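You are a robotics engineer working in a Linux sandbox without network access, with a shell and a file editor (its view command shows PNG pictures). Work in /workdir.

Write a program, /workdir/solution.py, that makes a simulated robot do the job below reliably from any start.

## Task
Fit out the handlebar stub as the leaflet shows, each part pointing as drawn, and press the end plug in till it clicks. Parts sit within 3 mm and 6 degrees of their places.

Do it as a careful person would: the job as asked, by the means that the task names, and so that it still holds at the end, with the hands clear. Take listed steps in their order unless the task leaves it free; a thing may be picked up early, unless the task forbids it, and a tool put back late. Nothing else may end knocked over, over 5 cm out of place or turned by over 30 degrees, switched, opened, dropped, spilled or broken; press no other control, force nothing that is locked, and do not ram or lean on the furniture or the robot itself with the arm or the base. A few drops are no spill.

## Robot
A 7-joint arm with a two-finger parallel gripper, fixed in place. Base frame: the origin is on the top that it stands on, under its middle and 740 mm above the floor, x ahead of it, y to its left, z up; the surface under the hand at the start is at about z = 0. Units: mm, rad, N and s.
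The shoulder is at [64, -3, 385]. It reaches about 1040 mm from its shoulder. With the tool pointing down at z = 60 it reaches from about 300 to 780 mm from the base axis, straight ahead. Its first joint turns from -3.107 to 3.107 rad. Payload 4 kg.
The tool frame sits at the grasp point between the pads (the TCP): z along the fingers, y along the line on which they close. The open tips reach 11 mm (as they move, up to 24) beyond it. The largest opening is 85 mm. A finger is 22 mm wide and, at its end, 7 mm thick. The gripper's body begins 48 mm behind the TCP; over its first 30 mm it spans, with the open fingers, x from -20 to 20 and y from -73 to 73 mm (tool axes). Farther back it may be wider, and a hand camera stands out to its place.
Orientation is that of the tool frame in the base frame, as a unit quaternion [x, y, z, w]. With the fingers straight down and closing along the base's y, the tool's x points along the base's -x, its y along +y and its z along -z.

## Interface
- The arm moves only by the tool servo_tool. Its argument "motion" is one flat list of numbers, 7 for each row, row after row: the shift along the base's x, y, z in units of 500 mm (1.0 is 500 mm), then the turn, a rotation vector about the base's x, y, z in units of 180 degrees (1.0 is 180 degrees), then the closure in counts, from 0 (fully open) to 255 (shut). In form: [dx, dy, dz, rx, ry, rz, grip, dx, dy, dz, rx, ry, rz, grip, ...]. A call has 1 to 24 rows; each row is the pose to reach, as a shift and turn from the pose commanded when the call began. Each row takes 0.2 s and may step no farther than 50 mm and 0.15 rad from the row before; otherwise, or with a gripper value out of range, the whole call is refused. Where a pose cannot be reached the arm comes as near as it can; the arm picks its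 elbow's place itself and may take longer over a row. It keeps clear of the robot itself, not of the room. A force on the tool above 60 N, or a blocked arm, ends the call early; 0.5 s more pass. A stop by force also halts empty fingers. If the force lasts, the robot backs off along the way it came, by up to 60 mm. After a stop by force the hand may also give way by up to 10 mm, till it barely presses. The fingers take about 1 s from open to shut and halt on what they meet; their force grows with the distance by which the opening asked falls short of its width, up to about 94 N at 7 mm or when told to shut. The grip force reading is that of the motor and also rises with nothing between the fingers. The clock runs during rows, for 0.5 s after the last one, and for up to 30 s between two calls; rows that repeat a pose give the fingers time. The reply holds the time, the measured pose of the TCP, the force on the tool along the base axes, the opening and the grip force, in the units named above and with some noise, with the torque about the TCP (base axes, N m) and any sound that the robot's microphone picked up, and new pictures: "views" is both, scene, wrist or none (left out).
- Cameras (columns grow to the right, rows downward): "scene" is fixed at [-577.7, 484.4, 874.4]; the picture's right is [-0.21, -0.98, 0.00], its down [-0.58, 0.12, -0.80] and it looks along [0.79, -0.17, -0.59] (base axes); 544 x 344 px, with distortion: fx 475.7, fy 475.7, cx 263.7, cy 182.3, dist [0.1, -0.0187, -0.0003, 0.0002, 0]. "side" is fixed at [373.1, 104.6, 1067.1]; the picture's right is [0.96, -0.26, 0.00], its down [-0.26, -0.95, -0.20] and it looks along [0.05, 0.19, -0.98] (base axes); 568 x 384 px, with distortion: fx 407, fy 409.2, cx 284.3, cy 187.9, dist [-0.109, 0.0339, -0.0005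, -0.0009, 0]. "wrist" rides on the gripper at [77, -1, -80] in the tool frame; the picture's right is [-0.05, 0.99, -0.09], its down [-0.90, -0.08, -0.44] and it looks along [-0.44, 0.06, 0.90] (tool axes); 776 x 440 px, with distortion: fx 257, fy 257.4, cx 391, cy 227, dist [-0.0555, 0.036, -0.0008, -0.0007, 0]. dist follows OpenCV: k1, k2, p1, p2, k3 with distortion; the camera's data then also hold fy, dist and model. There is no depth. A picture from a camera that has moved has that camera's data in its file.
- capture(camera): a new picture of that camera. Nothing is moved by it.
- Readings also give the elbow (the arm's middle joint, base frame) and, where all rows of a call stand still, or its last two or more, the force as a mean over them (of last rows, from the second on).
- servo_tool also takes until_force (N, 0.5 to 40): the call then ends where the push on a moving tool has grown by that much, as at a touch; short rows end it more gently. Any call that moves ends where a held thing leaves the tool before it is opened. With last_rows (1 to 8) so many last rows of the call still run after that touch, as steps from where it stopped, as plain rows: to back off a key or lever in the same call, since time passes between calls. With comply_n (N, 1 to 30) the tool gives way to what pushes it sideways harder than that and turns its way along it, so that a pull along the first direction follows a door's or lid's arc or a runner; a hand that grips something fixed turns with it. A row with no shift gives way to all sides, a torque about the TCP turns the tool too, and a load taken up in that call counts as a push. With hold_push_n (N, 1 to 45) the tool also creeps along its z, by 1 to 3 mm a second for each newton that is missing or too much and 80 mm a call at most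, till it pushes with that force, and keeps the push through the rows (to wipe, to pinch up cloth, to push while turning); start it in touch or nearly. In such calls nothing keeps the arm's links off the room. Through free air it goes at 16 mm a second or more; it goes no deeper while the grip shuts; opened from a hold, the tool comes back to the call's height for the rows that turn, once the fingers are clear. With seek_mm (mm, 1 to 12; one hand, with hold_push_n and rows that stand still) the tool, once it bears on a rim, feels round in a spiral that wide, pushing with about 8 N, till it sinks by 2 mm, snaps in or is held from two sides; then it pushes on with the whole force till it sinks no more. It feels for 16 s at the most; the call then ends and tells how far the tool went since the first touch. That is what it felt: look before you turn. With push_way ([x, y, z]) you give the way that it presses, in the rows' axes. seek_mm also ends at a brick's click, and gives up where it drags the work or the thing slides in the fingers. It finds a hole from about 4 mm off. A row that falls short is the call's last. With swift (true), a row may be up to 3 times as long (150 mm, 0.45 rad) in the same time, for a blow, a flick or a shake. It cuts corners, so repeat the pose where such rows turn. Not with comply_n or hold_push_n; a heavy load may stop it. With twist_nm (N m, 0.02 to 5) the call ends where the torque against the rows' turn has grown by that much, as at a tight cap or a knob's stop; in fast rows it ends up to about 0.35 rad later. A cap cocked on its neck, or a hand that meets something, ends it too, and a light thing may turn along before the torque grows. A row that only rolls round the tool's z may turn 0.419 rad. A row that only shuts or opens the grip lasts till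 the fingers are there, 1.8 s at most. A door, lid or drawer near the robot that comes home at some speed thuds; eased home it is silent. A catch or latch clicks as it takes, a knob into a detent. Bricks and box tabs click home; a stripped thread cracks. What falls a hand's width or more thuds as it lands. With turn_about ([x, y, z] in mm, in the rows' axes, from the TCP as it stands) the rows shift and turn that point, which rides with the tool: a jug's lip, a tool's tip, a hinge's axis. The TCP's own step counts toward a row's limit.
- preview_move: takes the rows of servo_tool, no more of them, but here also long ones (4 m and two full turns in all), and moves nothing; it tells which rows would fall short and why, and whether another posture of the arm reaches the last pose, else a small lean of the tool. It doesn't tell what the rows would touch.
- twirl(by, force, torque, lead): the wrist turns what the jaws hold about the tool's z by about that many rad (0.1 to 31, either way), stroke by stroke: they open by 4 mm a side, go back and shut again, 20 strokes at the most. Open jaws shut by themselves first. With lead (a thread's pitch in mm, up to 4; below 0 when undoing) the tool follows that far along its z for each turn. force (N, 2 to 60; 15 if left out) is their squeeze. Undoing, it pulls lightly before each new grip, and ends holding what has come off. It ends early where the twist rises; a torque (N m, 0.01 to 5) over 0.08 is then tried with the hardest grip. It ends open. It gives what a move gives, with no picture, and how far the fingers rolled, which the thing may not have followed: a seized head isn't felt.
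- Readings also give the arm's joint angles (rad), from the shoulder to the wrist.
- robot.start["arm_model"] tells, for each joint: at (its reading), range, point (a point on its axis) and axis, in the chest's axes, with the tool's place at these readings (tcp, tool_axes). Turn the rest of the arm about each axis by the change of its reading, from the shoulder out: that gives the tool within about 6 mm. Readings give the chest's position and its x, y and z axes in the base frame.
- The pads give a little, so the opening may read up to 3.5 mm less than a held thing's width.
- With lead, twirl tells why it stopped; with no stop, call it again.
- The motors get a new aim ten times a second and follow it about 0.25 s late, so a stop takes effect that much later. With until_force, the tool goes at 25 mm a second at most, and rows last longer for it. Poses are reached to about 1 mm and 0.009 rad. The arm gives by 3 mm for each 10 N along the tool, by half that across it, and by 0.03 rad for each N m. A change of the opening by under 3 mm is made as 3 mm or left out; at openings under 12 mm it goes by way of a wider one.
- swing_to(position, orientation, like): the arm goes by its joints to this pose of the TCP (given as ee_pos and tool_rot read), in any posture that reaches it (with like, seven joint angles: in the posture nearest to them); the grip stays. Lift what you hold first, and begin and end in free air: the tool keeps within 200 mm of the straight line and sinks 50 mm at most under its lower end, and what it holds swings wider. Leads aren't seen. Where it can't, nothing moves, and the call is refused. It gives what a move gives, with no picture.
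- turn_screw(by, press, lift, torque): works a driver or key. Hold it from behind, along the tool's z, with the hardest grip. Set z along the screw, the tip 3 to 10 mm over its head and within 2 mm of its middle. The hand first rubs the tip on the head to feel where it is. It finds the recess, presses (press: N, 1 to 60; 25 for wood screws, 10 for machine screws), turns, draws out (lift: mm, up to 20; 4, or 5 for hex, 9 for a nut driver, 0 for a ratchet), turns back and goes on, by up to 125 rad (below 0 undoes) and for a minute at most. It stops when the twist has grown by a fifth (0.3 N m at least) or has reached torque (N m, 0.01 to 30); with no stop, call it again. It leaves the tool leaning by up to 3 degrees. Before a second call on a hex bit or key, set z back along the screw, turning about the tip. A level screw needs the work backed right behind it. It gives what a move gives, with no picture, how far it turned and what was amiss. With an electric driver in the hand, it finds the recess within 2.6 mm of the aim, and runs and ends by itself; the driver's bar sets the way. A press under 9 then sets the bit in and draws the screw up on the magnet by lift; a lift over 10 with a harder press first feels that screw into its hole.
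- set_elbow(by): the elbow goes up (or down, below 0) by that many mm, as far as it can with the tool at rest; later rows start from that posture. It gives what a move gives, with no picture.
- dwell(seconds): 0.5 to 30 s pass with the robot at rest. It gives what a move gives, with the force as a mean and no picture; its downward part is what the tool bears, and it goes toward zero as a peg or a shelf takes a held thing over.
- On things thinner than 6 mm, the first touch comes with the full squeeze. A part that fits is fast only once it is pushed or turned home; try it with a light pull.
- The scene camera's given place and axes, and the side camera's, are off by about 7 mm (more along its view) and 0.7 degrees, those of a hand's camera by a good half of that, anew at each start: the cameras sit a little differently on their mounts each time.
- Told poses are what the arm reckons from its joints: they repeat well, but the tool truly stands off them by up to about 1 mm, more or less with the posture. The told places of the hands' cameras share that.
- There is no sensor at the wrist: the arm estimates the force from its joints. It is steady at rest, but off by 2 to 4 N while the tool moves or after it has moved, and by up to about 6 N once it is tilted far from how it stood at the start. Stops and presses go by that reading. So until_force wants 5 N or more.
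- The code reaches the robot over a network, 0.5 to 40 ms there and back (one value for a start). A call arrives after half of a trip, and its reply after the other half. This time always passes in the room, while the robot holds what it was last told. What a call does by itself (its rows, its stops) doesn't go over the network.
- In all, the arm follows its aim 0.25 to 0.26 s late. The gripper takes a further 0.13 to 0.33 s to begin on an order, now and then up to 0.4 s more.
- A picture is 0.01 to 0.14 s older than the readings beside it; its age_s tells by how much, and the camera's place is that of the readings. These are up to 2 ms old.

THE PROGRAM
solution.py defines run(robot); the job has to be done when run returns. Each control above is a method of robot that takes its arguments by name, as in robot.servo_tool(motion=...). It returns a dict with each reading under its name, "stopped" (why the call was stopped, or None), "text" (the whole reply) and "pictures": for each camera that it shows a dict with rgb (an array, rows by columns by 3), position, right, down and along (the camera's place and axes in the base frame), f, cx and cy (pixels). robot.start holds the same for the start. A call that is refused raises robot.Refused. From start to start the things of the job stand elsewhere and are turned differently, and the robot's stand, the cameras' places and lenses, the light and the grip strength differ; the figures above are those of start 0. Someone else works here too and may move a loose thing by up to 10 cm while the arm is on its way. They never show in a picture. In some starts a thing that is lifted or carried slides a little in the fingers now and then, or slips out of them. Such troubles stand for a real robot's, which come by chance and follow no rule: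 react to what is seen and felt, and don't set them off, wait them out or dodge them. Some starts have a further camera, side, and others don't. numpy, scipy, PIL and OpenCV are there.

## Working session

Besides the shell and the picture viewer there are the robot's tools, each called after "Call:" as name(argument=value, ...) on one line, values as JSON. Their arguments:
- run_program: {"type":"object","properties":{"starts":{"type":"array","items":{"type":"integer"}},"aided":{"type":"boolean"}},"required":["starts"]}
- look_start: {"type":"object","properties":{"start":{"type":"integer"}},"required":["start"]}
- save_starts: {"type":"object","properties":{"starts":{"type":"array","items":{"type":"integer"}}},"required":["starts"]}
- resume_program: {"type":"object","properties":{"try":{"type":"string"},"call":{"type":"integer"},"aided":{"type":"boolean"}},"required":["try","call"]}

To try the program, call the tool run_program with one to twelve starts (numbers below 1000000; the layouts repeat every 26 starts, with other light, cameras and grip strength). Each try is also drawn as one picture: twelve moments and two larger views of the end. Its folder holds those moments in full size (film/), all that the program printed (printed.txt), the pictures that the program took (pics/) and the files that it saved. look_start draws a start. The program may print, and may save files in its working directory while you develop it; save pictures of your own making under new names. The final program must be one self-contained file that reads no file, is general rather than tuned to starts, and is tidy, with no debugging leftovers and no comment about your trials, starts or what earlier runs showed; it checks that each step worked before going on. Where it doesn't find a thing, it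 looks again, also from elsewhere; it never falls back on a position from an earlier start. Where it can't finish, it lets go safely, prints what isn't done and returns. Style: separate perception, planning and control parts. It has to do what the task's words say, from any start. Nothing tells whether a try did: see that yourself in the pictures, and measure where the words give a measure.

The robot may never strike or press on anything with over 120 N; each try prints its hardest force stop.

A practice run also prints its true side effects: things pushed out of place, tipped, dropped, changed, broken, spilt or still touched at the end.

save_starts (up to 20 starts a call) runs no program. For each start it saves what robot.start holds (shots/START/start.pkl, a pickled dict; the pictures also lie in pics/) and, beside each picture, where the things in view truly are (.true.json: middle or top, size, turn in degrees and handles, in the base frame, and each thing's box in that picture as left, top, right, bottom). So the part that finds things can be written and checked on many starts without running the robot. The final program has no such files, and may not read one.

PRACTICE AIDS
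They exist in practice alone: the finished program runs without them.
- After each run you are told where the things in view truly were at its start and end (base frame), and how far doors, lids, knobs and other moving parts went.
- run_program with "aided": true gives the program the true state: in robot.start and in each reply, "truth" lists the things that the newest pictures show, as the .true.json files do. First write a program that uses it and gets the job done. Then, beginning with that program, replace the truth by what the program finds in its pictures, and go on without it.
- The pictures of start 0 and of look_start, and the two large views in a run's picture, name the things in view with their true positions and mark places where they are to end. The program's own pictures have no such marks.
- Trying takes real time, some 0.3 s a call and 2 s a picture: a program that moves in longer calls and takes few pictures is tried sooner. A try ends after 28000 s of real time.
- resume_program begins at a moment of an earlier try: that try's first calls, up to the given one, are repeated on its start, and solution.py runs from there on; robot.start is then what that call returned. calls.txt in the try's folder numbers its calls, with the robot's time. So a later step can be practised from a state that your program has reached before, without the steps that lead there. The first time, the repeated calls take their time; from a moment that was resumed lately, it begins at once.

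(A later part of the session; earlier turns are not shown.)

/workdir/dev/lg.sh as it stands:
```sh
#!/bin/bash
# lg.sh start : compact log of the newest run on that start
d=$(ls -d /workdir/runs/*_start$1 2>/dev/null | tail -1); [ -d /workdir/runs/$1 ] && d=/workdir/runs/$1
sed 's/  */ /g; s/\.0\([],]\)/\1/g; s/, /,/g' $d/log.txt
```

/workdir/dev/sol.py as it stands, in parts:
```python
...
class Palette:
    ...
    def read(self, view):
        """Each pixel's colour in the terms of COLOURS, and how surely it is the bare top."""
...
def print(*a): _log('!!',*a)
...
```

```bash
cd /workdir && for d in runs/02[7-9]* runs/03[0-6]*; do n=$(grep -c TRY $d/log.txt); [ $n -gt 0 ] && echo "== $d" && grep TRY $d/log.txt | sed 's/!! TRY //; s/  */ /g' | head -9 | cut -c1-140; done
```

```text
== runs/029_start10
3.0 gap 4 sq 3.0 0.7 -> 1.0 11.7 F -0.1 -4.4
3.0 gap 20 sq 1.0 13.5 -> 1.0 13.6 F 1.4 -10.9
== runs/029_start9
3.0 gap 4 sq 2.7 0.9 -> 2.7 1.6 F -0.1 0.1
3.0 gap 20 sq 2.7 1.4 -> 1.1 9.4 F 3.1 -1.0
5.0 gap 20 sq 4.6 2.3 -> 4.6 2.4 F 1.3 0.5
5.0 gap 38 sq 4.6 2.2 -> 4.6 2.4 F 2.2 1.0
3.0 gap 20 sq 4.6 2.5 -> 4.6 3.4 F 3.5 -0.1
3.0 gap 4 sq 3.1 1.3 -> 3.1 1.7 F 1.4 -0.5
4.0 gap 20 sq 3.5 2.2 -> 1.1 13.4 F 5.0 -1.8
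4.0 gap 38 sq 0.7 18.1 -> 0.7 18.6 F -0.6 -10.6
2.2 gap 20 sq 1.9 1.2 -> 1.9 1.6 F 0.1 -0.9
== runs/030_start10
4.8 twist sq 0.1 38.4 -> 0.1 37.6 F -2.9 [-0.1 -0.3 -3.4] 0.2
4.8 wigy sq 0.1 38.2 -> 0.1 37.9 F -2.1 [-0.1 -0.3 -3.3] 0.1
4.8 tiltx sq 0.1 38.2 -> 0.1 37.4 F -3.5 [ 0.2 -0.1 -3.1] 0.3
4.8 tilty sq 0.1 38.0 -> 0.1 37.9 F -2.6 [ 0.2 -0. -3.4] 0.1
4.8 dwell sq 0.6 37.0 -> 0.6 35.9 F -3.3 [ 0. -0.3 -3.4] 0.1
== runs/030_start19
4.8 twist sq 5.2 2.5 -> 4.9 2.5 F -0.9 [-1. -0.1 -0.4] 0.8
4.8 wigy sq 5.2 1.0 -> 5.2 2.5 F -0.2 [-0.1 0. -0.8] 0.2
4.8 tiltx sq 5.2 2.1 -> 5.2 1.2 F 1.1 [-0. -0.4 -0.6] 1.0
4.8 tilty sq 4.9 1.6 -> 4.9 3.1 F 0.3 [ 0.1 0.9 -0.7] 0.9
4.8 dwell sq 4.9 3.3 -> 5.2 2.1 F 0.4 [-0.3 0.1 -0.9] 0.5
4.8 tiltx sq 4.5 2.3 -> 3.9 2.8 F 0.1 [ 0.2 0.2 -1.3] 0.1
4.8 wigy sq 4.5 3.5 -> 4.9 1.1 F 0.1 [ 0.4 -0.7 -0.8] 1.0
4.8 twist sq 4.5 1.0 -> 4.9 1.3 F 0.0 [-0.4 -0.4 -1.8] 0.3
4.8 tilty sq 4.5 2.1 -> 4.5 3.3 F 0.0 [ 1. 0.4 -0.7] 0.6
== runs/030_start9
4.8 twist sq 4.6 2.7 -> 4.2 3.3 F 0.6 [-1.2 -0.3 -0. ] 0.9
4.8 wigy sq 4.6 2.4 -> 4.2 2.6 F 2.8 [1.2 0.2 0.7] 0.6
4.8 tiltx sq 4.6 2.4 -> 4.6 2.8 F 0.1 [0.5 0.8 2.4] 7.1
4.8 tilty sq 4.6 2.7 -> 4.6 2.3 F 0.0 [-0.5 -0.7 0.5] 0.3
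4.8 dwell sq 4.6 2.6 -> 4.6 2.6 F 2.4 [ 1.4 -0.1 1.5] 0.6
3.3 twist sq 3.1 2.0 -> 0.7 14.8 F 1.2 [ 0.7 -0.4 0.7] 0.5
3.3 wigy sq 0.4 16.4 -> 0.4 16.4 F 1.0 [ 0.1 -0.5 -4. ] 0.2
3.3 tiltx sq 0.4 16.3 -> 0.7 16.2 F -0.4 [ 0.1 -0.4 -3.3] 0.1
3.3 tilty sq 0.7 16.2 -> 0.7 16.6 F 1.8 [ 0. -0.4 -3. ] 0.1
== runs/031_start10
2.4 sq 5.5 3.6 -> 2.2 2.1 -> 2.2 1.3 F -1.4 [-0.7 -0.2 -1.9] 2.1
1.9 sq 5.5 3.7 -> -0.2 10.1 -> -0.2 11.6 F 0.7 [-0.6 -0.4 -8.4] 4.6
2.4 sq 5.5 3.4 -> 2.2 1.9 -> 2.2 2.2 F 2.7 [-0.8 -0.2 -3. ] 0.2
1.9 sq 5.5 2.7 -> 1.8 2.6 -> 1.8 2.8 F 1.1 [-0.2 -0.2 -3.2] 5.1
2.9 sq 5.5 3.5 -> 2.2 3.2 -> 2.2 2.0 F 1.7 [-0.9 -0.4 -2.4] 1.2
1.5 sq 5.5 3.7 -> 1.5 1.0 -> 1.0 1.8 F 0.3 [ -0.7 -0.2 -13.2] 0.7
== runs/031_start19
2.4 sq 6.0 2.5 -> 1.2 3.3 -> 1.2 3.3 F -0.5 [-0.2 0.1 -7.2] 0.4
1.9 sq 6.0 2.7 -> 2.0 1.4 -> 2.0 2.3 F -0.5 [ 1.8 0.4 -1.8] 13.2
2.4 sq 6.0 2.5 -> 1.6 1.4 -> 1.2 3.7 F 1.1 [-0.8 0. -6.1] 1.2
== runs/031_start9
2.4 sq 5.5 3.3 -> 2.3 1.2 -> 2.3 1.1 F 1.1 [-1.2 -0.5 -0.2] 0.7
1.9 sq 5.5 3.3 -> 1.9 1.5 -> 1.9 2.1 F 1.5 [-0.5 -0.5 -0.4] 0.6
2.4 sq 5.5 3.5 -> 1.9 2.1 -> 2.3 1.8 F 0.0 [-0.7 -0.2 -0.6] 0.9
1.9 sq 5.5 3.5 -> 1.1 2.4 -> 1.1 2.5 F 1.6 [-0.7 -0.5 -5.9] 0.6
2.9 sq 5.5 3.2 -> 2.3 1.8 -> 2.3 2.1 F 1.6 [-0.7 -0.3 -1.1] 1.7
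1.5 sq 5.5 3.3 -> 1.1 1.7 -> 1.1 2.5 F 0.6 [-0.8 -0.7 -2.8] 8.5
== runs/032_start10
3.0 lean 1 5:2.5/2/F1/z-1/t1 7:2.5/2/F2/z-1/t2 11:2.5/3/F1/z-1/t2 13:2.5/3/F0/z-1/t2 16:2.5/3/F2/z-1/t2 19:2.5/4/F2/z-1/t3 23:2.5/3/F3/z-1/t
== runs/032_start9
3.0 lean 1 4:3.1/2/F3/z2/t2 7:2.7/2/F2/z2/t3 10:3.1/2/F2/z1/t4 14:2.7/3/F1/z1/t7 17:2.3/4/F0/z-0/t8 19:2.7/3/F2/z-0/t9 22:-0.0/18/F4/z-0/t10
2.4 lean 1 5:2.3/1/F-0/z1/t6 8:2.3/1/F1/z-0/t8 11:1.9/1/F0/z-0/t10 14:1.9/2/F-0/z-0/t11 17:1.1/6/F1/z-1/t13 18:0.4/9/F5/z-2/t15
3.0 lean 0 4:2.7/3/F1/z1/t1 8:2.3/3/F-0/z1/t1 11:2.7/1/F2/z1/t1 14:0.7/13/F0/z-2/t1
2.4 lean 0 5:2.7/2/F1/z1/t1 8:2.3/4/F1/z1/t1 11:2.3/3/F1/z1/t1 14:2.3/2/F2/z1/t1 16:1.1/10/F2/z-0/t0
3.4 lean 0 5:3.1/2/F0/z1/t1 7:3.5/1/F-0/z2/t1 11:3.1/4/F1/z1/t1 14:3.5/3/F2/z1/t1 17:3.1/3/F3/z1/t1 20:3.1/4/F5/z1/t1 21:3.1/5/F33/z1/t1
== runs/033_start10
hook 5 (5,5,10):4.6/3/F1/z5/t10 (5,-1,10):4.6/3/F1/z-1/t10 (2,-1.5,10):4.6/3/F0/z-2/t10 (-1,-2,10):5.1/2/F1/z-2/t9 (0,-2,0):4.6/2/F0/z0/t1 (
tap 5 (32,5,0):4.3/3/F-2/z5/t0 (32,-8,0):4.3/2/F-3/z-8/t0 (22,-8,0):4.3/3/F-1/z-8/t2 (32,-8,0):4.3/3/F-2/z-9/t1 (32,5,0):4.3/3/F-2/z4/t1 (0,
hook 7.5 (5,5,10):6.3/5/F-1/z5/t10 (5,-1,10):6.3/5/F-1/z-1/t10 (2,-1.5,10):6.3/5/F-2/z-2/t10 (-1,-2,10):6.3/6/F-0/z-1/t8 (0,-2,0):6.3/5/F-2/
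hook 5 (5,5,10):4.6/3/F-2/z5/t10 (5,-1,10):4.6/3/F-1/z-1/t10 (2,-1.5,10):4.6/3/F-2/z-1/t10 (-1,-2,10):4.6/3/F-1/z-2/t9 (0,-2,0):4.6/3/F-0/z0
hard 25 (0,3,0):15.6/58/F0/z4/t0 (0,-4,0):15.6/58/F13/z0/t0 (0,4,0):15.6/58/F-1/z2/t0 (5,5,10):15.6/58/F-1/z2/t10 (5,-1,10):15.6/57/F1/z-1/t
== runs/033_start18
hook 5 (5,5,10):4.7/1/F-0/z6/t10 (5,-1,10):4.7/1/F0/z-0/t10 (2,-1.5,10):4.7/2/F1/z-0/t9 (-1,-2,10):4.7/2/F1/z-0/t9 (0,-2,0):4.7/2/F1/z2/t0 (
== runs/033_start9
hook 5 (5,5,10):4.2/3/F1/z4/t10 (5,-1,10):4.2/3/F3/z0/t11 (2,-1.5,10):4.2/3/F1/z0/t9 (-1,-2,10):4.2/3/F2/z1/t8 (0,-2,0):4.6/3/F-0/z2/t1 (0,-
tap 5 (32,5,0):4.6/3/F-0/z5/t0 (32,-8,0):4.6/2/F-0/z-8/t0 (22,-8,0):4.6/2/F0/z-8/t1 (32,-8,0):4.6/3/F-0/z-8/t1 (32,5,0):4.6/3/F-0/z5/t1 (0,5
hook 7.5 (5,5,10):6.3/4/F0/z5/t10 (5,-1,10):6.3/4/F4/z0/t10 (2,-1.5,10):6.3/4/F3/z0/t9 (-1,-2,10):6.3/4/F3/z1/t9 (0,-2,0):6.3/4/F-1/z2/t1 (0
hook 5 (5,5,10):4.2/2/F-0/z4/t10 (5,-1,10):4.2/2/F3/z1/t10 (2,-1.5,10):4.2/2/F0/z0/t9 (-1,-2,10):4.2/4/F1/z0/t9 (0,-2,0):4.2/2/F0/z2/t1 (0,-
hard 25 (0,3,0):14.3/58/F-0/z4/t1 (0,-4,0):14.3/58/F19/z2/t1 (0,4,0):14.3/59/F9/z2/t1 (5,5,10):14.3/59/F-0/z5/t10 (5,-1,10):14.3/58/F14/z2/t
== runs/034_start10
3.0 air:2.2/1/F-1/z4/t0 rest:1.8/3/F-1/z-1/t0 tw:2.5/2/F1/z-1/t0 tw:2.5/3/F-0/z-1/t0 tw:2.5/2/F1/z-1/t0 peck:2.5/2/F1/z-1/t1 peck:2.5/3/F1/z
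2.5 air:2.5/1/F0/z3/t0 rest:2.5/2/F2/z-1/t1 tw:2.5/2/F-1/z-1/t1 tw:2.5/2/F1/z-1/t1 tw:3.0/1/F-0/z-1/t0 peck:2.5/2/F2/z-1/t0 peck:2.2/3/F-1/z
3.4 air:3.5/2/F0/z4/t0 rest:3.0/3/F1/z-1/t1 tw:3.0/2/F-1/z0/t0 tw:3.0/4/F0/z-1/t0 tw:3.5/2/F-1/z0/t1 peck:3.0/5/F-0/z-1/t0 peck:3.0/2/F-0/z-
3.0 air:2.5/1/F-1/z3/t180 rest:2.2/3/F-1/z-1/t180 tw:2.5/1/F2/z-1/t180 tw:2.5/1/F-1/z-1/t180 tw:2.5/2/F-0/z-1/t179 peck:2.2/4/F2/z-1/t179 pe
2.5 air:2.2/1/F-2/z4/t180 rest:2.2/3/F0/z-1/t180 tw:2.2/2/F-1/z-1/t180 tw:2.5/2/F-1/z-1/t180 tw:2.5/2/F0/z-1/t180 peck:2.2/3/F-0/z-1/t180 pe
2.0 air:1.8/2/F1/z6/t179 rest:1.5/1/F1/z0/t179 tw:1.5/2/F1/z-1/t177 tw:1.0/4/F0/z-2/t176 tw:-0.2/10/F-0/z-5/t176 sink:-0.2/10/F4/z-8/t175
== runs/034_start8
3.0 air:2.3/1/F-0/z5/t0 rest:2.3/2/F1/z-1/t0 tw:2.3/2/F-0/z-0/t0 tw:2.3/2/F1/z-0/t0 tw:2.3/1/F1/z-0/t1 peck:2.3/2/F0/z-1/t0 peck:2.1/3/F2/z-
== runs/034_start9
3.0 air:2.7/1/F1/z3/t0 rest:2.3/2/F-0/z1/t1 tw:0.4/13/F1/z-1/t1 sink:0.4/13/F0/z-7/t0
2.5 air:4.6/2/F-1/z4/t0 rest:4.6/3/F3/z2/t0 tw:0.4/10/F-1/z-0/t0 sink:0.4/11/F0/z-6/t0
3.4 air:3.5/3/F0/z3/t1 rest:3.1/4/F1/z1/t1 tw:0.4/17/F1/z-1/t1 sink:0.4/18/F0/z-6/t2
== runs/035_start10
2.8 air:2.2/1/F-0/z4/t1 rest:2.2/3/F2/z-1/t2 6:3.0/0/F-1/z-221/t70 9:3.0/0/F0/z-239/t90 13:3.0/0/F0/z-239/t90 16:3.0/0/F-0/z-239/t90 20:3.0/
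== runs/035_start8
2.8 air:2.3/2/F1/z7/t2 rest:2.3/2/F1/z-0/t2 6:2.3/2/F0/z-0/t3 9:2.3/2/F0/z-1/t4 13:2.1/3/F2/z-1/t3 16:1.2/4/F3/z-2/t2 20:1.2/5/F2/z-6/t2 24:
3.3 air:3.6/3/F1/z4/t0 rest:3.6/2/F3/z1/t0 6:3.6/2/F1/z-0/t0 9:3.6/3/F1/z-0/t1 13:3.2/4/F0/z-0/t1 16:3.6/3/F6/z-0/t1 20:2.1/3/F4/z1/t1 24:1.
2.4 air:2.3/2/F-0/z5/t0 rest:2.1/2/F2/z-1/t0 6:2.1/2/F0/z-1/t0 9:2.3/2/F0/z-0/t0 13:2.1/2/F-0/z-1/t1 16:0.8/6/F2/z-3/t2 20:0.4/8/F3/z-6/t1 s
4.5 air:3.2/3/F-1/z7/t1 rest:3.2/2/F-0/z1/t1 6:3.2/3/F2/z-0/t4 9:3.2/3/F1/z-0/t3 13:3.2/4/F3/z-0/t3 16:3.2/4/F3/z-0/t2 20:3.2/4/F3/z-0/t2 24
== runs/036_start10
air:5.8/4/z4/t0 rest:5.8/4/z0/t0 3.1:2.5/2/z-1/t2 3.1:2.5/1/z-1/t2 -1:-1.0/0/z-5/t8
air:4.2/3/z3/t0 rest:4.2/2/z0/t0 4.5:4.2/2/z0/t1 1.4:1.0/1/z-3/t0 1.4:1.0/2/z-13/t1
air:6.2/4/z4/t0 rest:6.2/4/z0/t1 3.1:3.0/0/z-1/t2 3.1:2.5/2/z-1/t2 -1:-1.0/0/z-5/t14
air:4.2/2/z4/t0 rest:4.2/2/z0/t0 4.5:4.2/3/z0/t0 1.4:1.0/2/z-11/t2 1.4:1.0/1/z-16/t0
== runs/036_start18
air:5.9/2/z4/t0 rest:5.9/2/z1/t0 3.1:2.1/4/z-1/t1 3.1:0.4/8/z-3/t0
air:4.4/2/z4/t0 rest:3.2/5/z0/t0 4.5:3.2/6/z0/t1 1.4:0.4/5/z-7/t2 1.4:0.4/6/z-8/t1
air:8.8/2/z3/t1 rest:8.8/3/z1/t1 3.1:2.4/3/z0/t1 3.1:-0.0/10/z-2/t2
air:4.4/1/z4/t0 rest:4.4/2/z1/t0 4.5:4.0/2/z0/t2 1.4:0.4/3/z-3/t4 1.4:0.8/2/z-4/t5
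air:5.9/2/z5/t1 rest:5.9/2/z1/t1 3.1:1.7/6/z-1/t8 3.1:0.4/8/z-3/t11
air:4.4/1/z5/t0 rest:3.2/3/z0/t0 4.5:3.2/5/z0/t2 1.4:0.4/6/z-5/t3 1.4:0.4/5/z-7/t4
air:5.2/2/z4/t0 rest:4.8/3/z0/t1 2.6:-2.8/1/z-3/t1 2.6:1.1/5/z-7/t1 -1:-1.6/0/z-178/t0
air:4.4/1/z5/t1 rest:4.4/1/z1/t1 4.8:3.2/6/z0/t1 1.7:3.2/5/z0/t2 1.7:3.2/6/z0/t3
== runs/036_start19
air:6.0/3/z4/t1 rest:6.0/3/z1/t0 3.1:2.8/1/z-0/t0 3.1:2.8/1/z-0/t1 -1:-0.7/0/z-5/t14
air:4.5/3/z4/t1 rest:3.9/2/z1/t1 4.5:3.9/2/z1/t1 1.4:0.8/4/z-2/t5 1.4:0.0/7/z-7/t4
air:5.6/3/z4/t0 rest:5.6/2/z1/t0 3.1:2.4/1/z-0/t3 3.1:2.4/3/z-1/t4 -1:-1.3/0/z-252/t90thud,thud
air:4.5/2/z3/t1 rest:3.9/3/z-0/t1 4.5:4.5/2/z1/t1 1.4:0.0/9/z-4/t5 1.4:0.0/8/z-6/t5
air:6.4/2/z5/t0 rest:6.4/3/z1/t0 3.1:3.2/0/z-0/t1 3.1:0.8/18/z-2/t1
air:3.6/2/z3/t1 rest:3.9/3/z-0/t1 4.5:3.6/1/z-0/t1 1.4:1.2/0/z-4/t8 1.4:0.8/26/z-4/t9
air:5.2/2/z5/t1 rest:5.2/3/z1/t1 2.6:1.2/6/z-1/t5 2.6:1.2/8/z-4/t4
air:4.9/2/z2/t1 rest:4.9/2/z1/t1 4.8:4.5/3/z1/t1 1.7:1.2/3/z-4/t3 1.7:1.6/3/z-9/t2
== runs/036_start8
air:4.9/4/z5/t0 rest:4.0/4/z-0/t0 3.1:4.4/4/z-0/t0 3.1:4.9/4/z-0/t0 -1:-1.2/0/z-10/t3
air:3.2/2/z8/t2 rest:3.2/3/z2/t2 4.5:3.2/3/z-0/t3 1.4:0.4/0/z-242/t90thud 1.4:0.4/0/z-242/t90
air:4.9/4/z5/t0 rest:4.4/5/z-0/t0 3.1:4.4/5/z-0/t0 3.1:2.3/1/z-0/t1 -1:-0.7/0/z-187/t0
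air:3.6/2/z5/t0 rest:3.6/2/z-0/t0 4.5:3.6/2/z-0/t1 1.4:0.8/0/z-187/t0 1.4:0.8/0/z-187/t0
air:4.9/3/z5/t0 rest:4.9/4/z1/t0 3.1:4.4/5/z-0/t0 3.1:4.9/3/z-0/t1 -1:-1.2/0/z-5/t13
air:3.6/3/z5/t0 rest:3.2/4/z-0/t0 4.5:3.6/3/z-0/t0 1.4:0.8/8/z-34/t0 1.4:0.8/8/z-38/t0
air:4.4/3/z5/t0 rest:4.4/3/z1/t0 2.6:0.8/5/z-4/t5 2.6:0.8/5/z-6/t5 -1:-1.2/0/z-7/t5
air:3.6/2/z4/t0 rest:3.2/3/z-0/t0 4.8:4.4/3/z-0/t0 1.7:1.6/2/z-4/t6 1.7:1.2/1/z-5/t5
```

```bash
cd /workdir && dev/lg.sh 030_start10 | awk '/^PLAN/{f=1} f' | grep -v 'follow stub\|tube \[\|swing\|PIC' | head -60 | cut -c1-190
```

```text
PLAN rubber grip stub [((0,0,82),0,0,0) open 49 n2 c0.00 at [318,259,-5] tilt 0] [((0,0,82),0,0,0) open 40 n2 c0.20 at [404,303,69] tilt 0] 0.3s
 #29 72s servo 3r [0,0,0] -> [318.1,259.1,364.8] F [1,-1,-0] w 49.2 0.1 
 #30 74s servo 5r [0,0,-76.6] -> [317.8,259,287.9] F [-0,-1,-2] w 49.2 0.0 
 follow top rubber grip d [0.2,0.1,-0] rot [0,0,0] sup 0.83>0.85 | err [0.3,0.2,-1.4] yaw 0.0 tilt 0/0
 #32 77s servo 5r [0.2,0.1,-100] -> [317.9,259.3,187.9] F [-0,-0,-1] w 49.2 0.1 
 follow top rubber grip d [0.2,0,-0] rot [-0,0,0] sup 0.84>0.85 | err [0.5,0.2,-1.4] yaw 0.0 tilt 0/0
 #34 81s servo 16r [0.2,0,-60] 10 -> [318.3,259.1,127.6] F [-1,-0,1] w 49.2 0.0 
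 follow top rubber grip d [-0.1,-0.1,-0] rot [-0,0,0] sup 0.82>0.84 | err [0.4,0.1,-1.4] yaw 0.0 tilt 0/0
 #36 85s servo 11r [-0.1,-0.1,-40] 10 -> [318.3,259.4,87.4] F [-1,-0,-0] w 49.2 0.1 
 follow top rubber grip d [-0,-0,0.1] rot [-0,0,0] sup 0.82>0.82 | err [0.4,0.1,-1.3] yaw 0.0 tilt 0/0
 #38 88s servo 3r [0,0,0] -> [318.4,259.2,88.3] F [-1,-0,0] w 26.5 2.6 
 #39 92s servo 19r [0,0.1,276.6] -> [318.4,258.9,364.5] F [-1,-0,-0] w 26.5 2.6 
 #41 97s servo 3r [0,0,0] -> [354.2,279.7,365.1] F [1,-0,-1] w 25.5 0.1 thud 
 #42 98s servo 3r [0,0,0] -> [354.2,279.7,365.1] F [0,-0,-1] w 22.8 0.0 
 forget rubber grip
 #43 100s servo 3r [0,0,0] -> [354.2,279.7,365] F [0,-0,-1] w 85.2 0.0 
 locate on stub lock ring None 0.5s 
 forget lock ring
 #57 138s servo 3r [0,0,0] -> [457.1,242.7,304.9] F [-0,0,1] w 85.2 0.1 
 locate lock ring [491.3,414.5,-5.4] yaw -90.0 up [0,0,1] 0.64 0.3s | err [0.3,0.5,-1.4] yaw 0.0 tilt 0/0
 locate rubber grip [197.8,301.7,9.7] yaw -53.4 up [1,0,0.01] 0.85 0.8s | err [-0.1,0.3,-0.6] yaw 0.0 tilt 89/90
PLAN lock ring stub [((0,0,5),45,0,0) open 50 n2 c0.90 at [491,414,-5] tilt 0] [((0,0,5),45,0,0) open 41 n2 c0.20 at [404,303,59] tilt 0] 9.4s
 #74 190s servo 3r [0,0,0] -> [497.2,408.4,296.5] F [2,1,1] w 49.2 0.0 
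 #75 191s servo 4r [0,0,-76.6] -> [497.2,408.6,220.5] F [2,2,1] w 49.2 0.0 
 follow top lock ring d [-1,0.1,0.1] rot [0,0,-0] sup 0.60>0.77 | err [-0.6,0.5,-1.4] yaw 0.0 tilt 0/0
 #77 193s servo 4r [-1,0.1,-99.9] -> [497,408.5,119.8] F [2,1,1] w 49.2 0.1 
 follow top lock ring d [-0,-0.1,0.3] rot [0,0,-0] sup 0.76>0.78 | err [-0.7,0.4,-1.1] yaw 0.0 tilt 0/0
 #79 198s servo 15r [-0,-0.1,-59.7] 10 -> [496.5,408.3,60.7] F [1,2,2] w 49.2 0.1 
 follow top lock ring d [0.2,-0.3,0.5] rot [0,0,-0] sup 0.71>0.77 | err [-0.5,0.2,-0.6] yaw 0.0 tilt 0/0
 #81 202s servo 10r [0.2,-0.3,-39.5] 10 -> [496.5,408.4,21.4] F [1,3,0] w 49.2 0.0 
 follow top lock ring d [0.3,-0.2,0.4] rot [0,0,-0] sup 0.63>0.68 | err [-0.2,-0.1,-0.3] yaw 0.0 tilt 0/0
 #83 204s servo 3r [0,0,0] -> [496.4,408.4,21.3] F [1,3,1] w 32.0 38.6 
 #84 209s servo 20r [-0.2,0.3,276.9] -> [496.3,407.9,298] F [2,1,0] w 32.0 38.0 
 #87 216s servo 3r [0,0,-35] -> [403.1,310.9,261.4] F [-2,-1,-2] w 32.0 38.2 
 follow hand lock ring d [0.1,0,0.1] rot [-0,-0,0] sup 0.59>0.62 | err [-0.2,0.1,0.2] yaw 0.0 tilt 0/0
 #89 218s servo 3r [0.1,-0.9,-29.9] -> [403.5,310.1,231.8] F [-1,-1,-3] w 32.0 37.9 
 follow hand lock ring d [0.1,0,0.1] rot [-0,-0,0] sup 0.61>0.61 | err [0.1,0.3,0] yaw 0.0 tilt 0/0
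 #91 220s servo 1r [0,-0,-0.9] -> [403.5,310,230.5] F [-1,-1,-3] w 32.0 38.0 
 rim 227.0 end [403.6,310.2,84.6]
 follow hand lock ring d [-0.1,0,-0.1] rot [-0,-0,0] sup 0.59>0.62 | err [0.2,0.2,-0.1] yaw 0.0 tilt 0/0
 #93 222s servo 1r [-0.1,0.1,0.2] -> [403.5,310,230.6] F [-2,-1,-3] w 32.0 38.2 
 #94 224s servo 6r [0,0,-5.5] -> [403.4,310.2,225.7] F [-1,-2,-2] w 32.0 38.4 
 #95 226s servo 10r [0,0,-2.2] -> [403.4,310.1,223.9] F [1,-2,-3] w 32.0 37.6 
 follow hand lock ring d [0,0,0] rot [-0,-0,0] sup 0.62>0.63 | err [-0,0.3,0.1] yaw 0.0 tilt 0/0
!! TRY 4.8 twist sq 0.1 38.4 -> 0.1 37.6 F -2.9 [-0.1 -0.3 -3.4] 0.2
 #97 230s servo 8r [0,0,78.7] -> [403.3,310.1,302.2] F [0,0,-3] w 32.0 37.5 
 #98 231s servo 5r [0,0,0] -> [403.3,310.2,301.7] F [0,0,-3] w 32.0 37.6 
 follow hand lock ring d [0,-0,0] rot [0,-0,-0] sup 0.65>0.65 | err [-0.1,0.4,0] yaw 0.0 tilt 0/0
 #100 234s servo 8r [-0,-0,-70.9] -> [403.3,310.1,230.9] F [-0,0,-2] w 32.0 38.0 
 #101 236s servo 6r [0,0,-5.5] -> [403.5,310.3,225.3] F [-0,-1,-2] w 32.0 38.2 
 #102 238s servo 10r [0,0,-2.2] -> [403.3,310.1,224] F [1,-0,-2] w 32.0 37.9 
 follow hand lock ring d [-0,-0,-0] rot [0,-0,-0] sup 0.64>0.65 | err [-0.1,0.3,0.3] yaw 0.0 tilt 0/0
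!! TRY 4.8 wigy sq 0.1 38.2 -> 0.1 37.9 F -2.1 [-0.1 -0.3 -3.3] 0.1
 #104 242s servo 8r [0,0,78.8] -> [403.1,310.2,302.6] F [-2,-1,-3] w 32.0 37.9 
 #105 243s servo 5r [0,0,0] -> [403.1,310.2,302.1] F [-2,-1,-4] w 32.0 38.6 
 follow hand lock ring d [0,0,0] rot [0,-0,-0] sup 0.66>0.66 | err [-0.3,0.4,-0.6] yaw 0.0 tilt 0/0
 #107 246s servo 8r [0,-0,-71] -> [403.6,310.3,231.2] F [1,-2,-4] w 32.0 38.1 
 #108 248s servo 6r [0,0,-5.5] -> [403.8,310.3,225.9] F [0,-2,-3] w 32.0 38.2 
 #109 251s servo 10r [0,0,-2.2] -> [403.5,310.1,224.2] F [-0,-2,-4] w 32.0 37.4 
 follow hand lock ring d [-0,0,-0] rot [-0,-0,0] sup 0.64>0.64 | err [0.2,0.5,-0.6] yaw 0.0 tilt 0/0
```

```bash
cd /workdir && cat > dev/t40.py <<'E'
"""every closing on the rubber grip: squeeze, force"""
import glob,re,os,sys
for d in sorted(glob.glob('runs/0[1-4]*')):
    if not os.path.exists(d+'/log.txt'): continue
    L=open(d+'/log.txt').read().split('\n'); sc=[re.search(r'\] (\d\.\d+) top',l) for l in L if l.startswith('scene')]
    if not sc or not sc[0]: continue
    s=float(sc[0][1]); on=False; out=[]; w0=0
    for l in L:
        if l.startswith('PLAN'):
            on='rubber grip' in l; tag=('L' if 'tilt 9' in l.split('] [')[0] or 'tilt 8' in l.split('] [')[0] else 'U')
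        m=re.search(r' w (\S+) (\S+)',l)
        if m:
            w=float(m[1])
            if on and w0>36 and w<35: out.append(f"{tag}{31*s-w:.1f}/{float(m[2]):.0f}"+('*' if 'left the' in l else ''))
            w0=w
    if out: print(d[5:],s,*out[:8])
E
python dev/t40.py
```

```text
011_start5 1.02 U6.8/4 U6.8/4
014_start4 0.996 U0.9/3
014_start9 0.918 U0.9/1
016_start2 1.042 U0.6/2
016_start3 1.07 U0.7/1
017_start0 0.945 U0.9/1
017_start1 1.024 U0.1/2
017_start7 1.027 U1.0/0
020_start10 1.001 U3.5/2 U3.5/3* L4.2/2 L4.2/2 L4.2/2 L4.2/2 L4.2/3
020_start8 1.019 U3.2/2 U2.8/2 U3.2/2 U3.2/3 U3.2/3 U2.8/3 U2.8/2 U2.8/3
020_start9 0.913 U3.9/2 U3.5/2 U3.5/2 U3.5/2 U3.5/2 U3.5/2 U3.5/3 U3.5/3
021_start11 0.952 U3.0/2
021_start12 1.075 L3.3/7 U3.7/8 L5.0/13 L3.3/8 U2.1/8* U0.4/26
021_start13 0.998 U3.8/7 L4.2/5* U4.2/4* U3.8/7 U3.8/8 L4.2/6 U9.8/31 U3.8/5
022_start14 0.928 U3.5/6 U0.5/23
022_start15 0.97 U4.9/3* U0.1/28
022_start16 0.959 U3.7/6 U0.5/32
022_start17 0.913 U3.8/6 U3.8/6 L3.8/5 U4.3/6
023_start18 0.965 U4.7/2 L1.0/0* U4.3/1 L4.3/2 U4.3/2 U4.3/2 L4.3/2 L4.3/3
023_start19 1.056 U5.1/2 U5.1/2 U5.1/3 U5.1/3 U5.1/2 U5.1/3
023_start20 0.98 U2.9/15
023_start21 1.071 U3.3/12*
024_start10 0.999 U4.5/3 L4.5/2 U4.2/2
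024_start18 0.966 U4.7/2* L1.6/1* U4.3/1
024_start19 1.057 U5.2/2 L3.9/7* U4.5/3* L5.2/2 U4.9/3
024_start9 0.913 U4.2/3 U4.6/3
025_start10 1.002 U1.6/1 U1.6/2 U0.6/0 U1.1/1* U2.6/1 L4.6/2 U0.6/0 U1.6/1
025_start13 0.999 U1.3/2 U1.3/3
025_start18 0.966 U1.6/0 L-0.1/18
025_start19 1.056 U1.1/2 U1.1/1 L5.1/2 U1.1/0 U5.1/2
027_start10 1.001 U5.0/3*
027_start18 0.966 U4.7/1
028_start10 1.001 U2.2/1 U2.5/1 U1.5/2 U5.5/3 U2.2/1
028_start18 0.967 U2.4/1 U2.8/2
028_start19 1.057 U2.4/1 U2.8/2 U1.6/1* U3.6/1 U3.2/1
028_start9 0.913 U2.7/2 U3.1/1 U1.9/1 U3.5/1 U2.3/2
029_start10 1.0 U3.5/0* U4.5/3
029_start9 0.912 U2.7/1 U4.6/3 L4.2/3 U4.6/2 U3.5/2 U1.9/1
030_start10 1.002 U4.6/3
030_start19 1.057 U5.2/2 U3.2/1 L6.4/3 U4.5/3*
030_start9 0.913 U4.2/3 U3.1/1 U4.6/3 U4.6/2
031_start10 1.001 U5.5/4* U5.0/4 U5.0/4 L4.2/2 U7.8/6 U5.5/3 U5.5/3 U5.5/3*
031_start19 1.058 U6.0/4 U6.0/3 L5.2/2 U6.0/2 U6.0/2* L5.2/3 U6.0/2
031_start9 0.914 U5.2/3 U5.2/3 U5.5/3 U5.2/4 U5.5/3 U5.5/3 L4.2/2
032_start10 1.001 U5.8/4
032_start9 0.913 U5.9/4 U5.9/5 U5.9/4 U5.9/3 U6.3/4 L4.6/2 U5.9/3 U5.9/4*
033_start10 1.002 U4.6/3 U4.3/2 U6.3/5 U4.6/3* U15.6/57
033_start18 0.966 U4.7/1 U3.9/2
033_start9 0.913 U4.2/3 U4.6/2* U2.3/1* U1.9/0* U14.3/59
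034_start10 1.001 U2.2/0* U2.5/2 U3.5/2 L5.0/2* U2.5/1 U2.2/2 U1.5/1
034_start8 1.02 U2.3/1 U2.1/2
034_start9 0.913 U2.7/1 U2.7/0* U3.5/2* U2.7/3
035_start10 1.001 U1.8/0*
035_start19 1.056 U3.1/2
035_start8 1.02 U2.3/2 U3.2/3 U2.3/1 U3.2/2
036_start10 1.001 U5.8/4 L1.0/1* U4.2/3 U0.5/26 U5.8/4 U5.8/4 U4.2/3 U0.5/22
036_start18 0.967 U5.9/2 U4.4/2 U-0.0/18 U5.9/2 U4.4/1 U8.8/3 U4.4/1 L4.4/1
036_start19 1.059 U6.0/3 U0.4/41 U3.9/2 U5.6/2* L5.2/2 L5.2/3 L6.4/4 U3.9/2
036_start8 1.02 U4.9/4 U0.0/14 U3.2/3 L4.4/3 U4.9/4 U0.4/14 U6.4/0 U0.0/14
037_start10 1.001 U4.5/2 L4.5/2 U4.2/2
037_start13 0.999 U3.9/7*
037_start19 1.059 U5.2/2
037_start8 1.02 U3.6/3
038_start10 1.0 U4.5/2 U1.0/0*
038_start12 1.076 U4.1/2* U3.0/9
038_start19 0.988 U5.0/2
038_start8 1.019 U3.6/3
039_start10 1.001 U4.5/2* U0.5/22
039_start18 0.966 U3.9/2 U1.0/14
039_start8 1.02 U3.6/4 L-0.5/1 L-3.3/0 L4.0/2 U4.0/3
039_start9 0.912 U4.2/3 U-0.0/26
040_start22 0.942 U4.8/4*
040_start24 1.055 U4.6/4 L4.6/2* U6.6/4 L4.6/3 U4.6/3 L1.5/1* U4.6/2* L5.0/3*
040_start25 0.943 U3.5/6
```

```bash
cd /workdir && grep -E "TRY|END" runs/032_start10/log.txt runs/032_start9/log.txt | cut -d: -f2- | cut -c1-330; for r in 027_start10 027_start18; do echo; dev/lg.sh $r | awk '/ rim /{g=1} g' | head -30 | sed 's/servo//' | cut -c1-100 | awk 'NR==1||NR>14'; done; grep TRY runs/035_start8/log.txt | cut -c1-300
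```

```text
!! TRY 3.0 lean 1 5:2.5/2/F1/z-1/t1 7:2.5/2/F2/z-1/t2 11:2.5/3/F1/z-1/t2 13:2.5/3/F0/z-1/t2 16:2.5/3/F2/z-1/t2 19:2.5/4/F2/z-1/t3 23:2.5/3/F3/z-1/t4 24:2.5/3/F4/z-1/t5 26:2.5/3/F6/z-2/t8 33:2.5/3/F1/z-1/t11 35:3.0/0/F-0/z-237/t92 38:3.0/0/F0/z-239/t90
!! END 3.0 0.1 F -0.1 False 0.1
!! TRY 3.0 lean 1 4:3.1/2/F3/z2/t2 7:2.7/2/F2/z2/t3 10:3.1/2/F2/z1/t4 14:2.7/3/F1/z1/t7 17:2.3/4/F0/z-0/t8 19:2.7/3/F2/z-0/t9 22:-0.0/18/F4/z-0/t10
!! END -0.6 22.5 F 0.8 False 0.2
!! TRY 2.4 lean 1 5:2.3/1/F-0/z1/t6 8:2.3/1/F1/z-0/t8 11:1.9/1/F0/z-0/t10 14:1.9/2/F-0/z-0/t11 17:1.1/6/F1/z-1/t13 18:0.4/9/F5/z-2/t15
!! END 0.4 10.1 F 7.7 [-0.5 -0.3 -3.6] 16.9
!! TRY 3.0 lean 0 4:2.7/3/F1/z1/t1 8:2.3/3/F-0/z1/t1 11:2.7/1/F2/z1/t1 14:0.7/13/F0/z-2/t1
!! END 0.7 12.9 F 0.2 [ 0.1 -0.6 -7.9] 1.5
!! TRY 2.4 lean 0 5:2.7/2/F1/z1/t1 8:2.3/4/F1/z1/t1 11:2.3/3/F1/z1/t1 14:2.3/2/F2/z1/t1 16:1.1/10/F2/z-0/t0
!! END 0.7 12.8 F 0.7 False 0.3
!! TRY 3.4 lean 0 5:3.1/2/F0/z1/t1 7:3.5/1/F-0/z2/t1 11:3.1/4/F1/z1/t1 14:3.5/3/F2/z1/t1 17:3.1/3/F3/z1/t1 20:3.1/4/F5/z1/t1 21:3.1/5/F33/z1/t1
!! END 3.5 2.1 F 3.0 False 0.1

 rim 286.0 end [403.7,302.5,213.8]
 #60 116s  2r [0,0,-2] -> [403.7,302.4,263.1] F [-0,-1,3] w 26.0 2.3 stopped in row 2: the held thin
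 #61 117s  2r [0,0,-2] -> [404,302.8,262.9] F [-0,-1,4] w 26.0 2.1 
 #62 118s  2r [0,0,-2] -> [403.8,302.4,260.8] F [-1,-1,6] w 26.5 4.8 
 #63 118s  2r [0,0,-2] -> [404,302.9,260.5] F [0,-1,6] w 26.0 1.4 
 #64 120s  2r [0,0,-2] -> [404.4,303.8,259] F [1,-0,4] w 26.0 2.2 
 #65 120s  2r [0,0,-2] -> [404.3,303.3,256.5] F [1,-1,3] w 26.5 3.4 
 #66 121s  2r [0,0,-2] -> [404.6,303.4,255.9] F [2,-1,5] w 26.5 5.0 
 #67 122s  2r [0,0,-2] -> [405.4,304.1,256.1] F [1,-1,17] w 26.0 3.2 
 #68 123s  2r [0,0,-2] -> [404.5,303.6,254] F [0,-1,23] w 26.0 2.5 
 #69 124s  2r [0,0,-2] -> [405.1,304.1,252] F [0,-0,8] w 26.5 3.3 
 #70 125s  2r [0,0,-2] -> [404.5,302.8,248.4] F [-0,-1,11] w 27.2 7.5 
 #71 126s  2r [0,0,-2] -> [404.5,303.6,249.5] F [-1,-2,16] w 28.5 11.6 
 #72 127s  2r [0,0,-2] -> [404.7,303.8,249.6] F [-2,-1,20] w 28.0 9.5 
 #73 128s  2r [0,0,-2] -> [405,304.2,249.6] F [-2,-2,24] w 28.0 8.6 
 #74 129s  2r [0,0,-2] -> [405.4,304.6,249.4] F [-2,-2,28] w 27.5 8.6 
 #75 130s  2r [0,0,-2] -> [405.9,304.6,249.3] F [-2,-2,29] w 28.8 12.4 

!! TRY 2.8 air:2.3/2/F1/z7/t2 rest:2.3/2/F1/z-0/t2 6:2.3/2/F0/z-0/t3 9:2.3/2/F0/z-1/t4 13:2.1/3/F2/z-1/t3 16:1.2/4/F3/z-2/t2 20:1.2/5/F2/z-6/t2 24:1.2/6/F4/z-9/t2 27:1.2/5/F3/z-13/t2 31:0.4/7/F-0/z-17/t1 sink:0.4/7/F6/z-18/t2
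!! TRY 3.3 air:3.6/3/F1/z4/t0 rest:3.6/2/F3/z1/t0 6:3.6/2/F1/z-0/t0 9:3.6/3/F1/z-0/t1 13:3.2/4/F0/z-0/t1 16:3.6/3/F6/z-0/t1 20:2.1/3/F4/z1/t1 24:1.6/3/F8/z1/t1 27:1.6/4/F7/z1/t0 31:-1.6/12/F16/z-0/t1 sink:2.3/4/F1/z1/t1
!! TRY 2.4 air:2.3/2/F-0/z5/t0 rest:2.1/2/F2/z-1/t0 6:2.1/2/F0/z-1/t0 9:2.3/2/F0/z-0/t0 13:2.1/2/F-0/z-1/t1 16:0.8/6/F2/z-3/t2 20:0.4/8/F3/z-6/t1 sink:0.4/7/F7/z-8/t1
!! TRY 4.5 air:3.2/3/F-1/z7/t1 rest:3.2/2/F-0/z1/t1 6:3.2/3/F2/z-0/t4 9:3.2/3/F1/z-0/t3 13:3.2/4/F3/z-0/t3 16:3.2/4/F3/z-0/t2 20:3.2/4/F3/z-0/t2 24:3.6/3/F1/z-0/t2 27:4.0/3/F2/z-0/t2 31:3.6/3/F4/z-1/t3 34:5.1/0/F1/z-242/t90 sink:5.1/0/F0/z-242/t90
```

```bash
cd /workdir && ls runs/040_start24; cat runs/040_start24/printed.txt | tail -3; dev/lg.sh 24 | awk '/^PLAN/{f=0} /^PLAN rubber grip SHIFT/{f=1;g=0; print} /set_down/{g=1} f&&g' | grep -v 'swing\|PIC' | cut -c1-170 | head -90
```

```text
calls.txt
film
film.png
log.txt
pics
printed.txt
rec.pkl
solution.py
PLAN rubber grip SHIFT [[5,-0,50] w33 lean -30 open 51 n2 c0.38 at [759,210,13] tilt 90] [[5,-0,50] w33 lean 60 open 51 n2 c0.00 at [569,-1,-4] tilt 0] 5.3s
 set_down [[5,-0,50] w33 lean 60 open 51 n2 c0.00 at [569,-1,-4] tilt 0]
 #324 804s servo 21r [0,-0.1,288.6] -> [704.7,225.8,318.8] F [2,0,-0] w 28.1 2.1 
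 follow hand rubber grip d [-0.7,0,2.7] rot [-0.1,-0.8,0.2] sup 0.56>0.77 | err [1.8,0.1,-0.3] yaw 0.0 tilt 1/179
 #328 813s servo 8r [-1.2,0.8,-186.7] -> [552.7,8.7,153.6] F [2,-1,-1] w 28.1 2.2 
 #329 818s servo 24r [0,0,-93.1] 10 -> [552.9,8.6,61.1] F [4,-2,0] w 28.1 2.4 
 #330 819s servo 1r [0,0,-3.9] 10 -> [553.2,8.2,56.8] F [3,-2,0] w 28.1 2.3 
 #331 822s servo 10r [0,0,-4] 6 -> [552.9,8.4,53.6] F [3,-2,2] w 28.1 2.9 
 #332 823s servo 3r [0,0,0] -> [552.9,8.4,53.6] F [4,-2,1] w 49.9 0.1 
 #333 828s servo 21r [0.2,-0,288.5] -> [552.8,8.2,341.8] F [3,-1,0] w 49.9 0.2 
PLAN rubber grip SHIFT [[3,-0,51] w33 lean 12 open 51 n2 c0.18 at [768,185,14] tilt 91] [[3,-0,51] w33 lean -79 open 51 n2 c0.40 at [749,215,-4] tilt 0] 4.9s
 set_down [[3,-0,51] w33 lean -79 open 51 n2 c0.40 at [749,215,-4] tilt 0]
 #496 1215s servo 20r [-0.4,0.1,288.8] -> [725.4,216.7,77.3] F [2,-1,-1] w 27.7 2.6 stopped in row 4: the held thing left the tool; the commanded pose is now the measured
!! Step 5,rubber grip: the hand didn't come clear.
 #497 1219s servo 17r [0,0,241.3] -> [725.2,216.9,317.9] F [3,-0,-1] w 27.7 2.0 
 set_down [[3,0,51] w33 lean -79 open 51 n2 c0.40 at [749,215,-4] tilt 0]
 follow hand rubber grip d [-0.9,0,-2.5] rot [-0,-10.9,0.1] sup 0.25>0.68 | err [0.1,1.5,0] yaw 0.0 tilt 11/169
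!! Step 5,rubber grip: it slid in the fingers.
 #502 1233s servo 1r [-0,0.4,0] -> [734.4,206.7,338] F [2,-2,0] w 27.7 2.6 
 set_down [[10,-0,51] w33 lean -85 open 51 n3 c0.78 at [765,193,-2] tilt 5]
 follow hand rubber grip d [0.1,-0.1,0.1] rot [0,-0,0] sup 0.63>0.66 | err [-0.3,1.2,0.1] yaw 0.0 tilt 5/174
 #507 1252s servo 8r [0.1,-0.1,-187.5] -> [729.9,132.7,150.3] F [1,-1,2] w 27.7 2.9 
 #508 1257s servo 24r [15.3,26.3,-80.4] 10 -> [745,159.4,70] F [-0,-2,1] w 27.7 2.5 
 #509 1259s servo 6r [8.4,14.3,-16.6] 10 -> [753.2,173.7,52.9] F [-0,-1,1] w 27.7 2.5 
 #510 1262s servo 12r [1.5,2.6,-4] 6 -> [754.9,175.5,50.1] F [-0,-2,3] w 27.7 2.5 
 #511 1264s servo 3r [0,0,0] -> [754.7,175.6,49.6] F [-0,-2,2] w 50.3 0.1 
 forget rubber grip
 #512 1269s servo 22r [-25.4,-43.4,288.5] -> [729.6,132.2,337.7] F [1,-1,2] w 50.3 0.1 
 #513 1270s servo 3r [0,0,0] -> [729.5,132.3,337.8] F [1,-1,2] w 85.0 0.0 
 locate rubber grip [765,192.7,-3.8] yaw 139.4 up [-0,-0,1] 0.69 1.3s | err [-0,1.7,-0.2] yaw 0.0 tilt 0/180
PLAN rubber grip SHIFT [[4,0,52] w33 lean 17 open 51 n2 c1.23 at [784,160,13] tilt 91] [[4,0,52] w33 lean -74 open 51 n2 c0.30 at [755,167,-4] tilt 0] 5.4s
 set_down [[4,0,52] w33 lean -74 open 51 n2 c0.30 at [755,167,-4] tilt 0]
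 #632 1555s servo 21r [0.1,0.1,288.8] -> [731.1,174.2,319] F [3,-0,-0] w 27.3 2.4 
 follow hand rubber grip d [-0.1,-0.1,0.1] rot [-0,0,-0] sup 0.66>0.71 | err [-0.7,0.5,0.9] yaw 0.0 tilt 0/0
 #637 1569s servo 8r [0.3,0,-187.1] -> [740.5,158.7,151.7] F [2,-1,1] w 27.3 2.6 
 #638 1575s servo 24r [0,0,-93.1] 10 -> [740.6,158.3,58.3] F [2,-2,1] w 27.3 3.4 
 #639 1575s servo 1r [0,0,-3.9] 10 -> [740.6,158.1,55.2] F [1,-2,1] w 27.3 2.6 
 #640 1578s servo 10r [0,0,-4] 6 -> [740.5,157.8,51.2] F [2,-2,3] w 27.3 2.8 stopped in row 10: the held thing left the tool; the commanded pose is now the measured one 
 #641 1579s servo 4r [0.1,0.5,-0.2] 6 -> [740.5,157.8,51.1] F [2,-2,2] w 27.3 3.1 
 #642 1581s servo 3r [0,0,0] -> [740.3,158.1,51] F [2,-2,2] w 49.9 0.0 
 #643 1586s servo 21r [-0.3,-0.2,288.5] -> [740,158.4,339.3] F [1,-0,1] w 49.9 0.0 
PLAN rubber grip SHIFT [[3,-0,51] w33 lean 10 open 51 n2 c1.18 at [587,401,13] tilt 90] [[3,-0,51] w33 lean -80 open 51 n2 c0.90 at [323,335,-4] tilt 0] 6.3s
 set_down [[3,-0,51] w33 lean -80 open 51 n2 c0.90 at [323,335,-4] tilt 0]
 #719 1758s servo 21r [0,0,288.1] -> [622.6,360.6,317.7] F [2,0,0] w 27.7 2.5 
 follow hand rubber grip d [-0.8,0.3,-4.3] rot [-0,-11.2,-0.2] sup 0.23>0.62 | err [-1,3,-0.5] yaw 0.0 tilt 11/10
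!! Step 5,rubber grip: it slid in the fingers.
 #724 1768s servo 1r [-0.2,-0.1,0] -> [323,317.9,337.1] F [1,-0,2] w 27.7 3.3 
 set_down None
 #728 1781s servo 8r [0,0,-188] -> [622.4,361.4,130.1] F [2,0,1] w 27.7 3.4 
 #729 1787s servo 24r [0,0,-93.1] 10 -> [622.6,361,35.7] F [2,-0,1] w 27.7 2.8 
 #730 1788s servo 1r [0,0,-3.9] 10 -> [622.7,361.1,32.2] F [2,-0,1] w 27.7 2.5 
 #731 1790s servo 10r [0,0,-4] 6 -> [622.6,360.9,28.5] F [2,-0,2] w 27.7 3.4 
 #732 1792s servo 3r [0,0,0] -> [622.6,360.8,28.4] F [2,-0,2] w 50.3 0.2 
 forget rubber grip
 #733 1796s servo 21r [0.2,-0.2,289] -> [622.8,360.6,317.2] F [3,1,2] w 50.3 0.1 
 #734 1798s servo 3r [0,0,0] -> [622.9,360.6,317.1] F [3,1,2] w 85.0 0.0 
 locate rubber grip [654.3,325.3,12.8] yaw 130.3 up [1,-0,-0] 0.7 1.5s | err [-0.3,1.1,0.7] yaw 0.0 tilt 90/90
PLAN rubber grip SHIFT [[3,-0,51] w33 lean 10 open 51 n2 c2.18 at [587,401,13] tilt 90] [[3,-0,51] w33 lean -80 open 51 n2 c0.91 at [323,335,-4] tilt 0] 6.6s
 set_down [[3,-0,51] w33 lean -80 open 51 n2 c0.91 at [323,335,-4] tilt 0]
 #760 1867s servo 21r [-0.2,-0,287.9] -> [622.6,360.2,316.5] F [2,-0,-0] w 27.7 2.8 
 #763 1880s servo 23r [-46.3,-29.2,-80.6] -> [322.7,317.4,336.9] F [1,0,3] w 27.7 2.5 
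 follow hand rubber grip d [-0.8,0,2.6] rot [-0,2,-0.1] sup 0.39>0.80 | err [-1.3,1.5,0] yaw 0.0 tilt 2/2
 #765 1883s servo 8r [0.1,-0.2,-185.8] -> [322.9,318.3,151.2] F [-1,-0,3] w 27.7 2.8 
 #766 1888s servo 24r [0,0,-93.1] 10 -> [323.7,317.9,58.1] F [1,-1,3] w 27.7 2.6 
 #767 1889s servo 1r [0,0,-3.9] 10 -> [323.5,317.7,54.4] F [1,-1,3] w 27.7 2.2 
 #768 1892s servo 10r [0,0,-4] 6 -> [323.5,318.1,51] F [1,-0,5] w 27.7 2.4 
 #769 1893s servo 3r [0,0,0] -> [323.4,317.9,50] F [1,-0,4] w 50.7 0.1 
 #770 1898s servo 21r [0.2,-0.1,288.5] -> [323.5,318.1,339] F [0,-1,4] w 50.3 0.0 
```

```bash
cd /workdir && dev/lg.sh 025_start18 | awk '/^PLAN/{f=0} /^PLAN rubber grip SHIFT/{f=1} f' | grep -v 'swing\|PIC' | cut -c1-170 | head -28; echo;  dev/lg.sh 024_start19 | awk '/^PLAN/{f=0} /^PLAN rubber grip SHIFT/{f=1} f' | grep -v 'swing\|PIC' | cut -c1-170 | sed -n '1p;10,16p'
```

```text
PLAN rubber grip SHIFT [[6,0,50] w33 lean 40 open 51 n2 c1.00 at [129,119,11] tilt 90] [[6,0,50] w33 lean -50 open 51 n2 c0.00 at [652,22,-6] tilt 0] 3.2s
 follow lying rubber grip d [0,-0,0.2] rot [0.1,0.1,0] sup 0.62>0.65 | err [-0.5,0.9,0.4] yaw 0.0 tilt 90/90
 #98 227s servo 3r [0,0,0] -> [174.2,81.8,28.3] F [0,0,1] w 28.9 7.2 stopped in row 3: the held thing left the tool; the commanded pose is now the measured one 
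 #99 228s servo 3r [0,0,0] -> [174.2,81.8,28.3] F [0,0,1] w 27.9 2.3 
 set_down [[6,0,50] w33 lean -50 open 51 n2 c0.00 at [652,22,-6] tilt 0]
 #100 233s servo 20r [0,0,287.9] -> [174.2,81.4,316.6] F [0,0,-0] w 27.9 1.5 
 follow hand rubber grip d [1.8,0.1,1.5] rot [-0,-0.2,-0.1] sup 0.13>0.77 | err [-0.4,0.2,-0.7] yaw 0.0 tilt 1/1
 #104 243s servo 9r [0,2.7,-188.6] -> [652.7,41.1,152.5] F [1,-2,-5] w 27.9 2.2 
```

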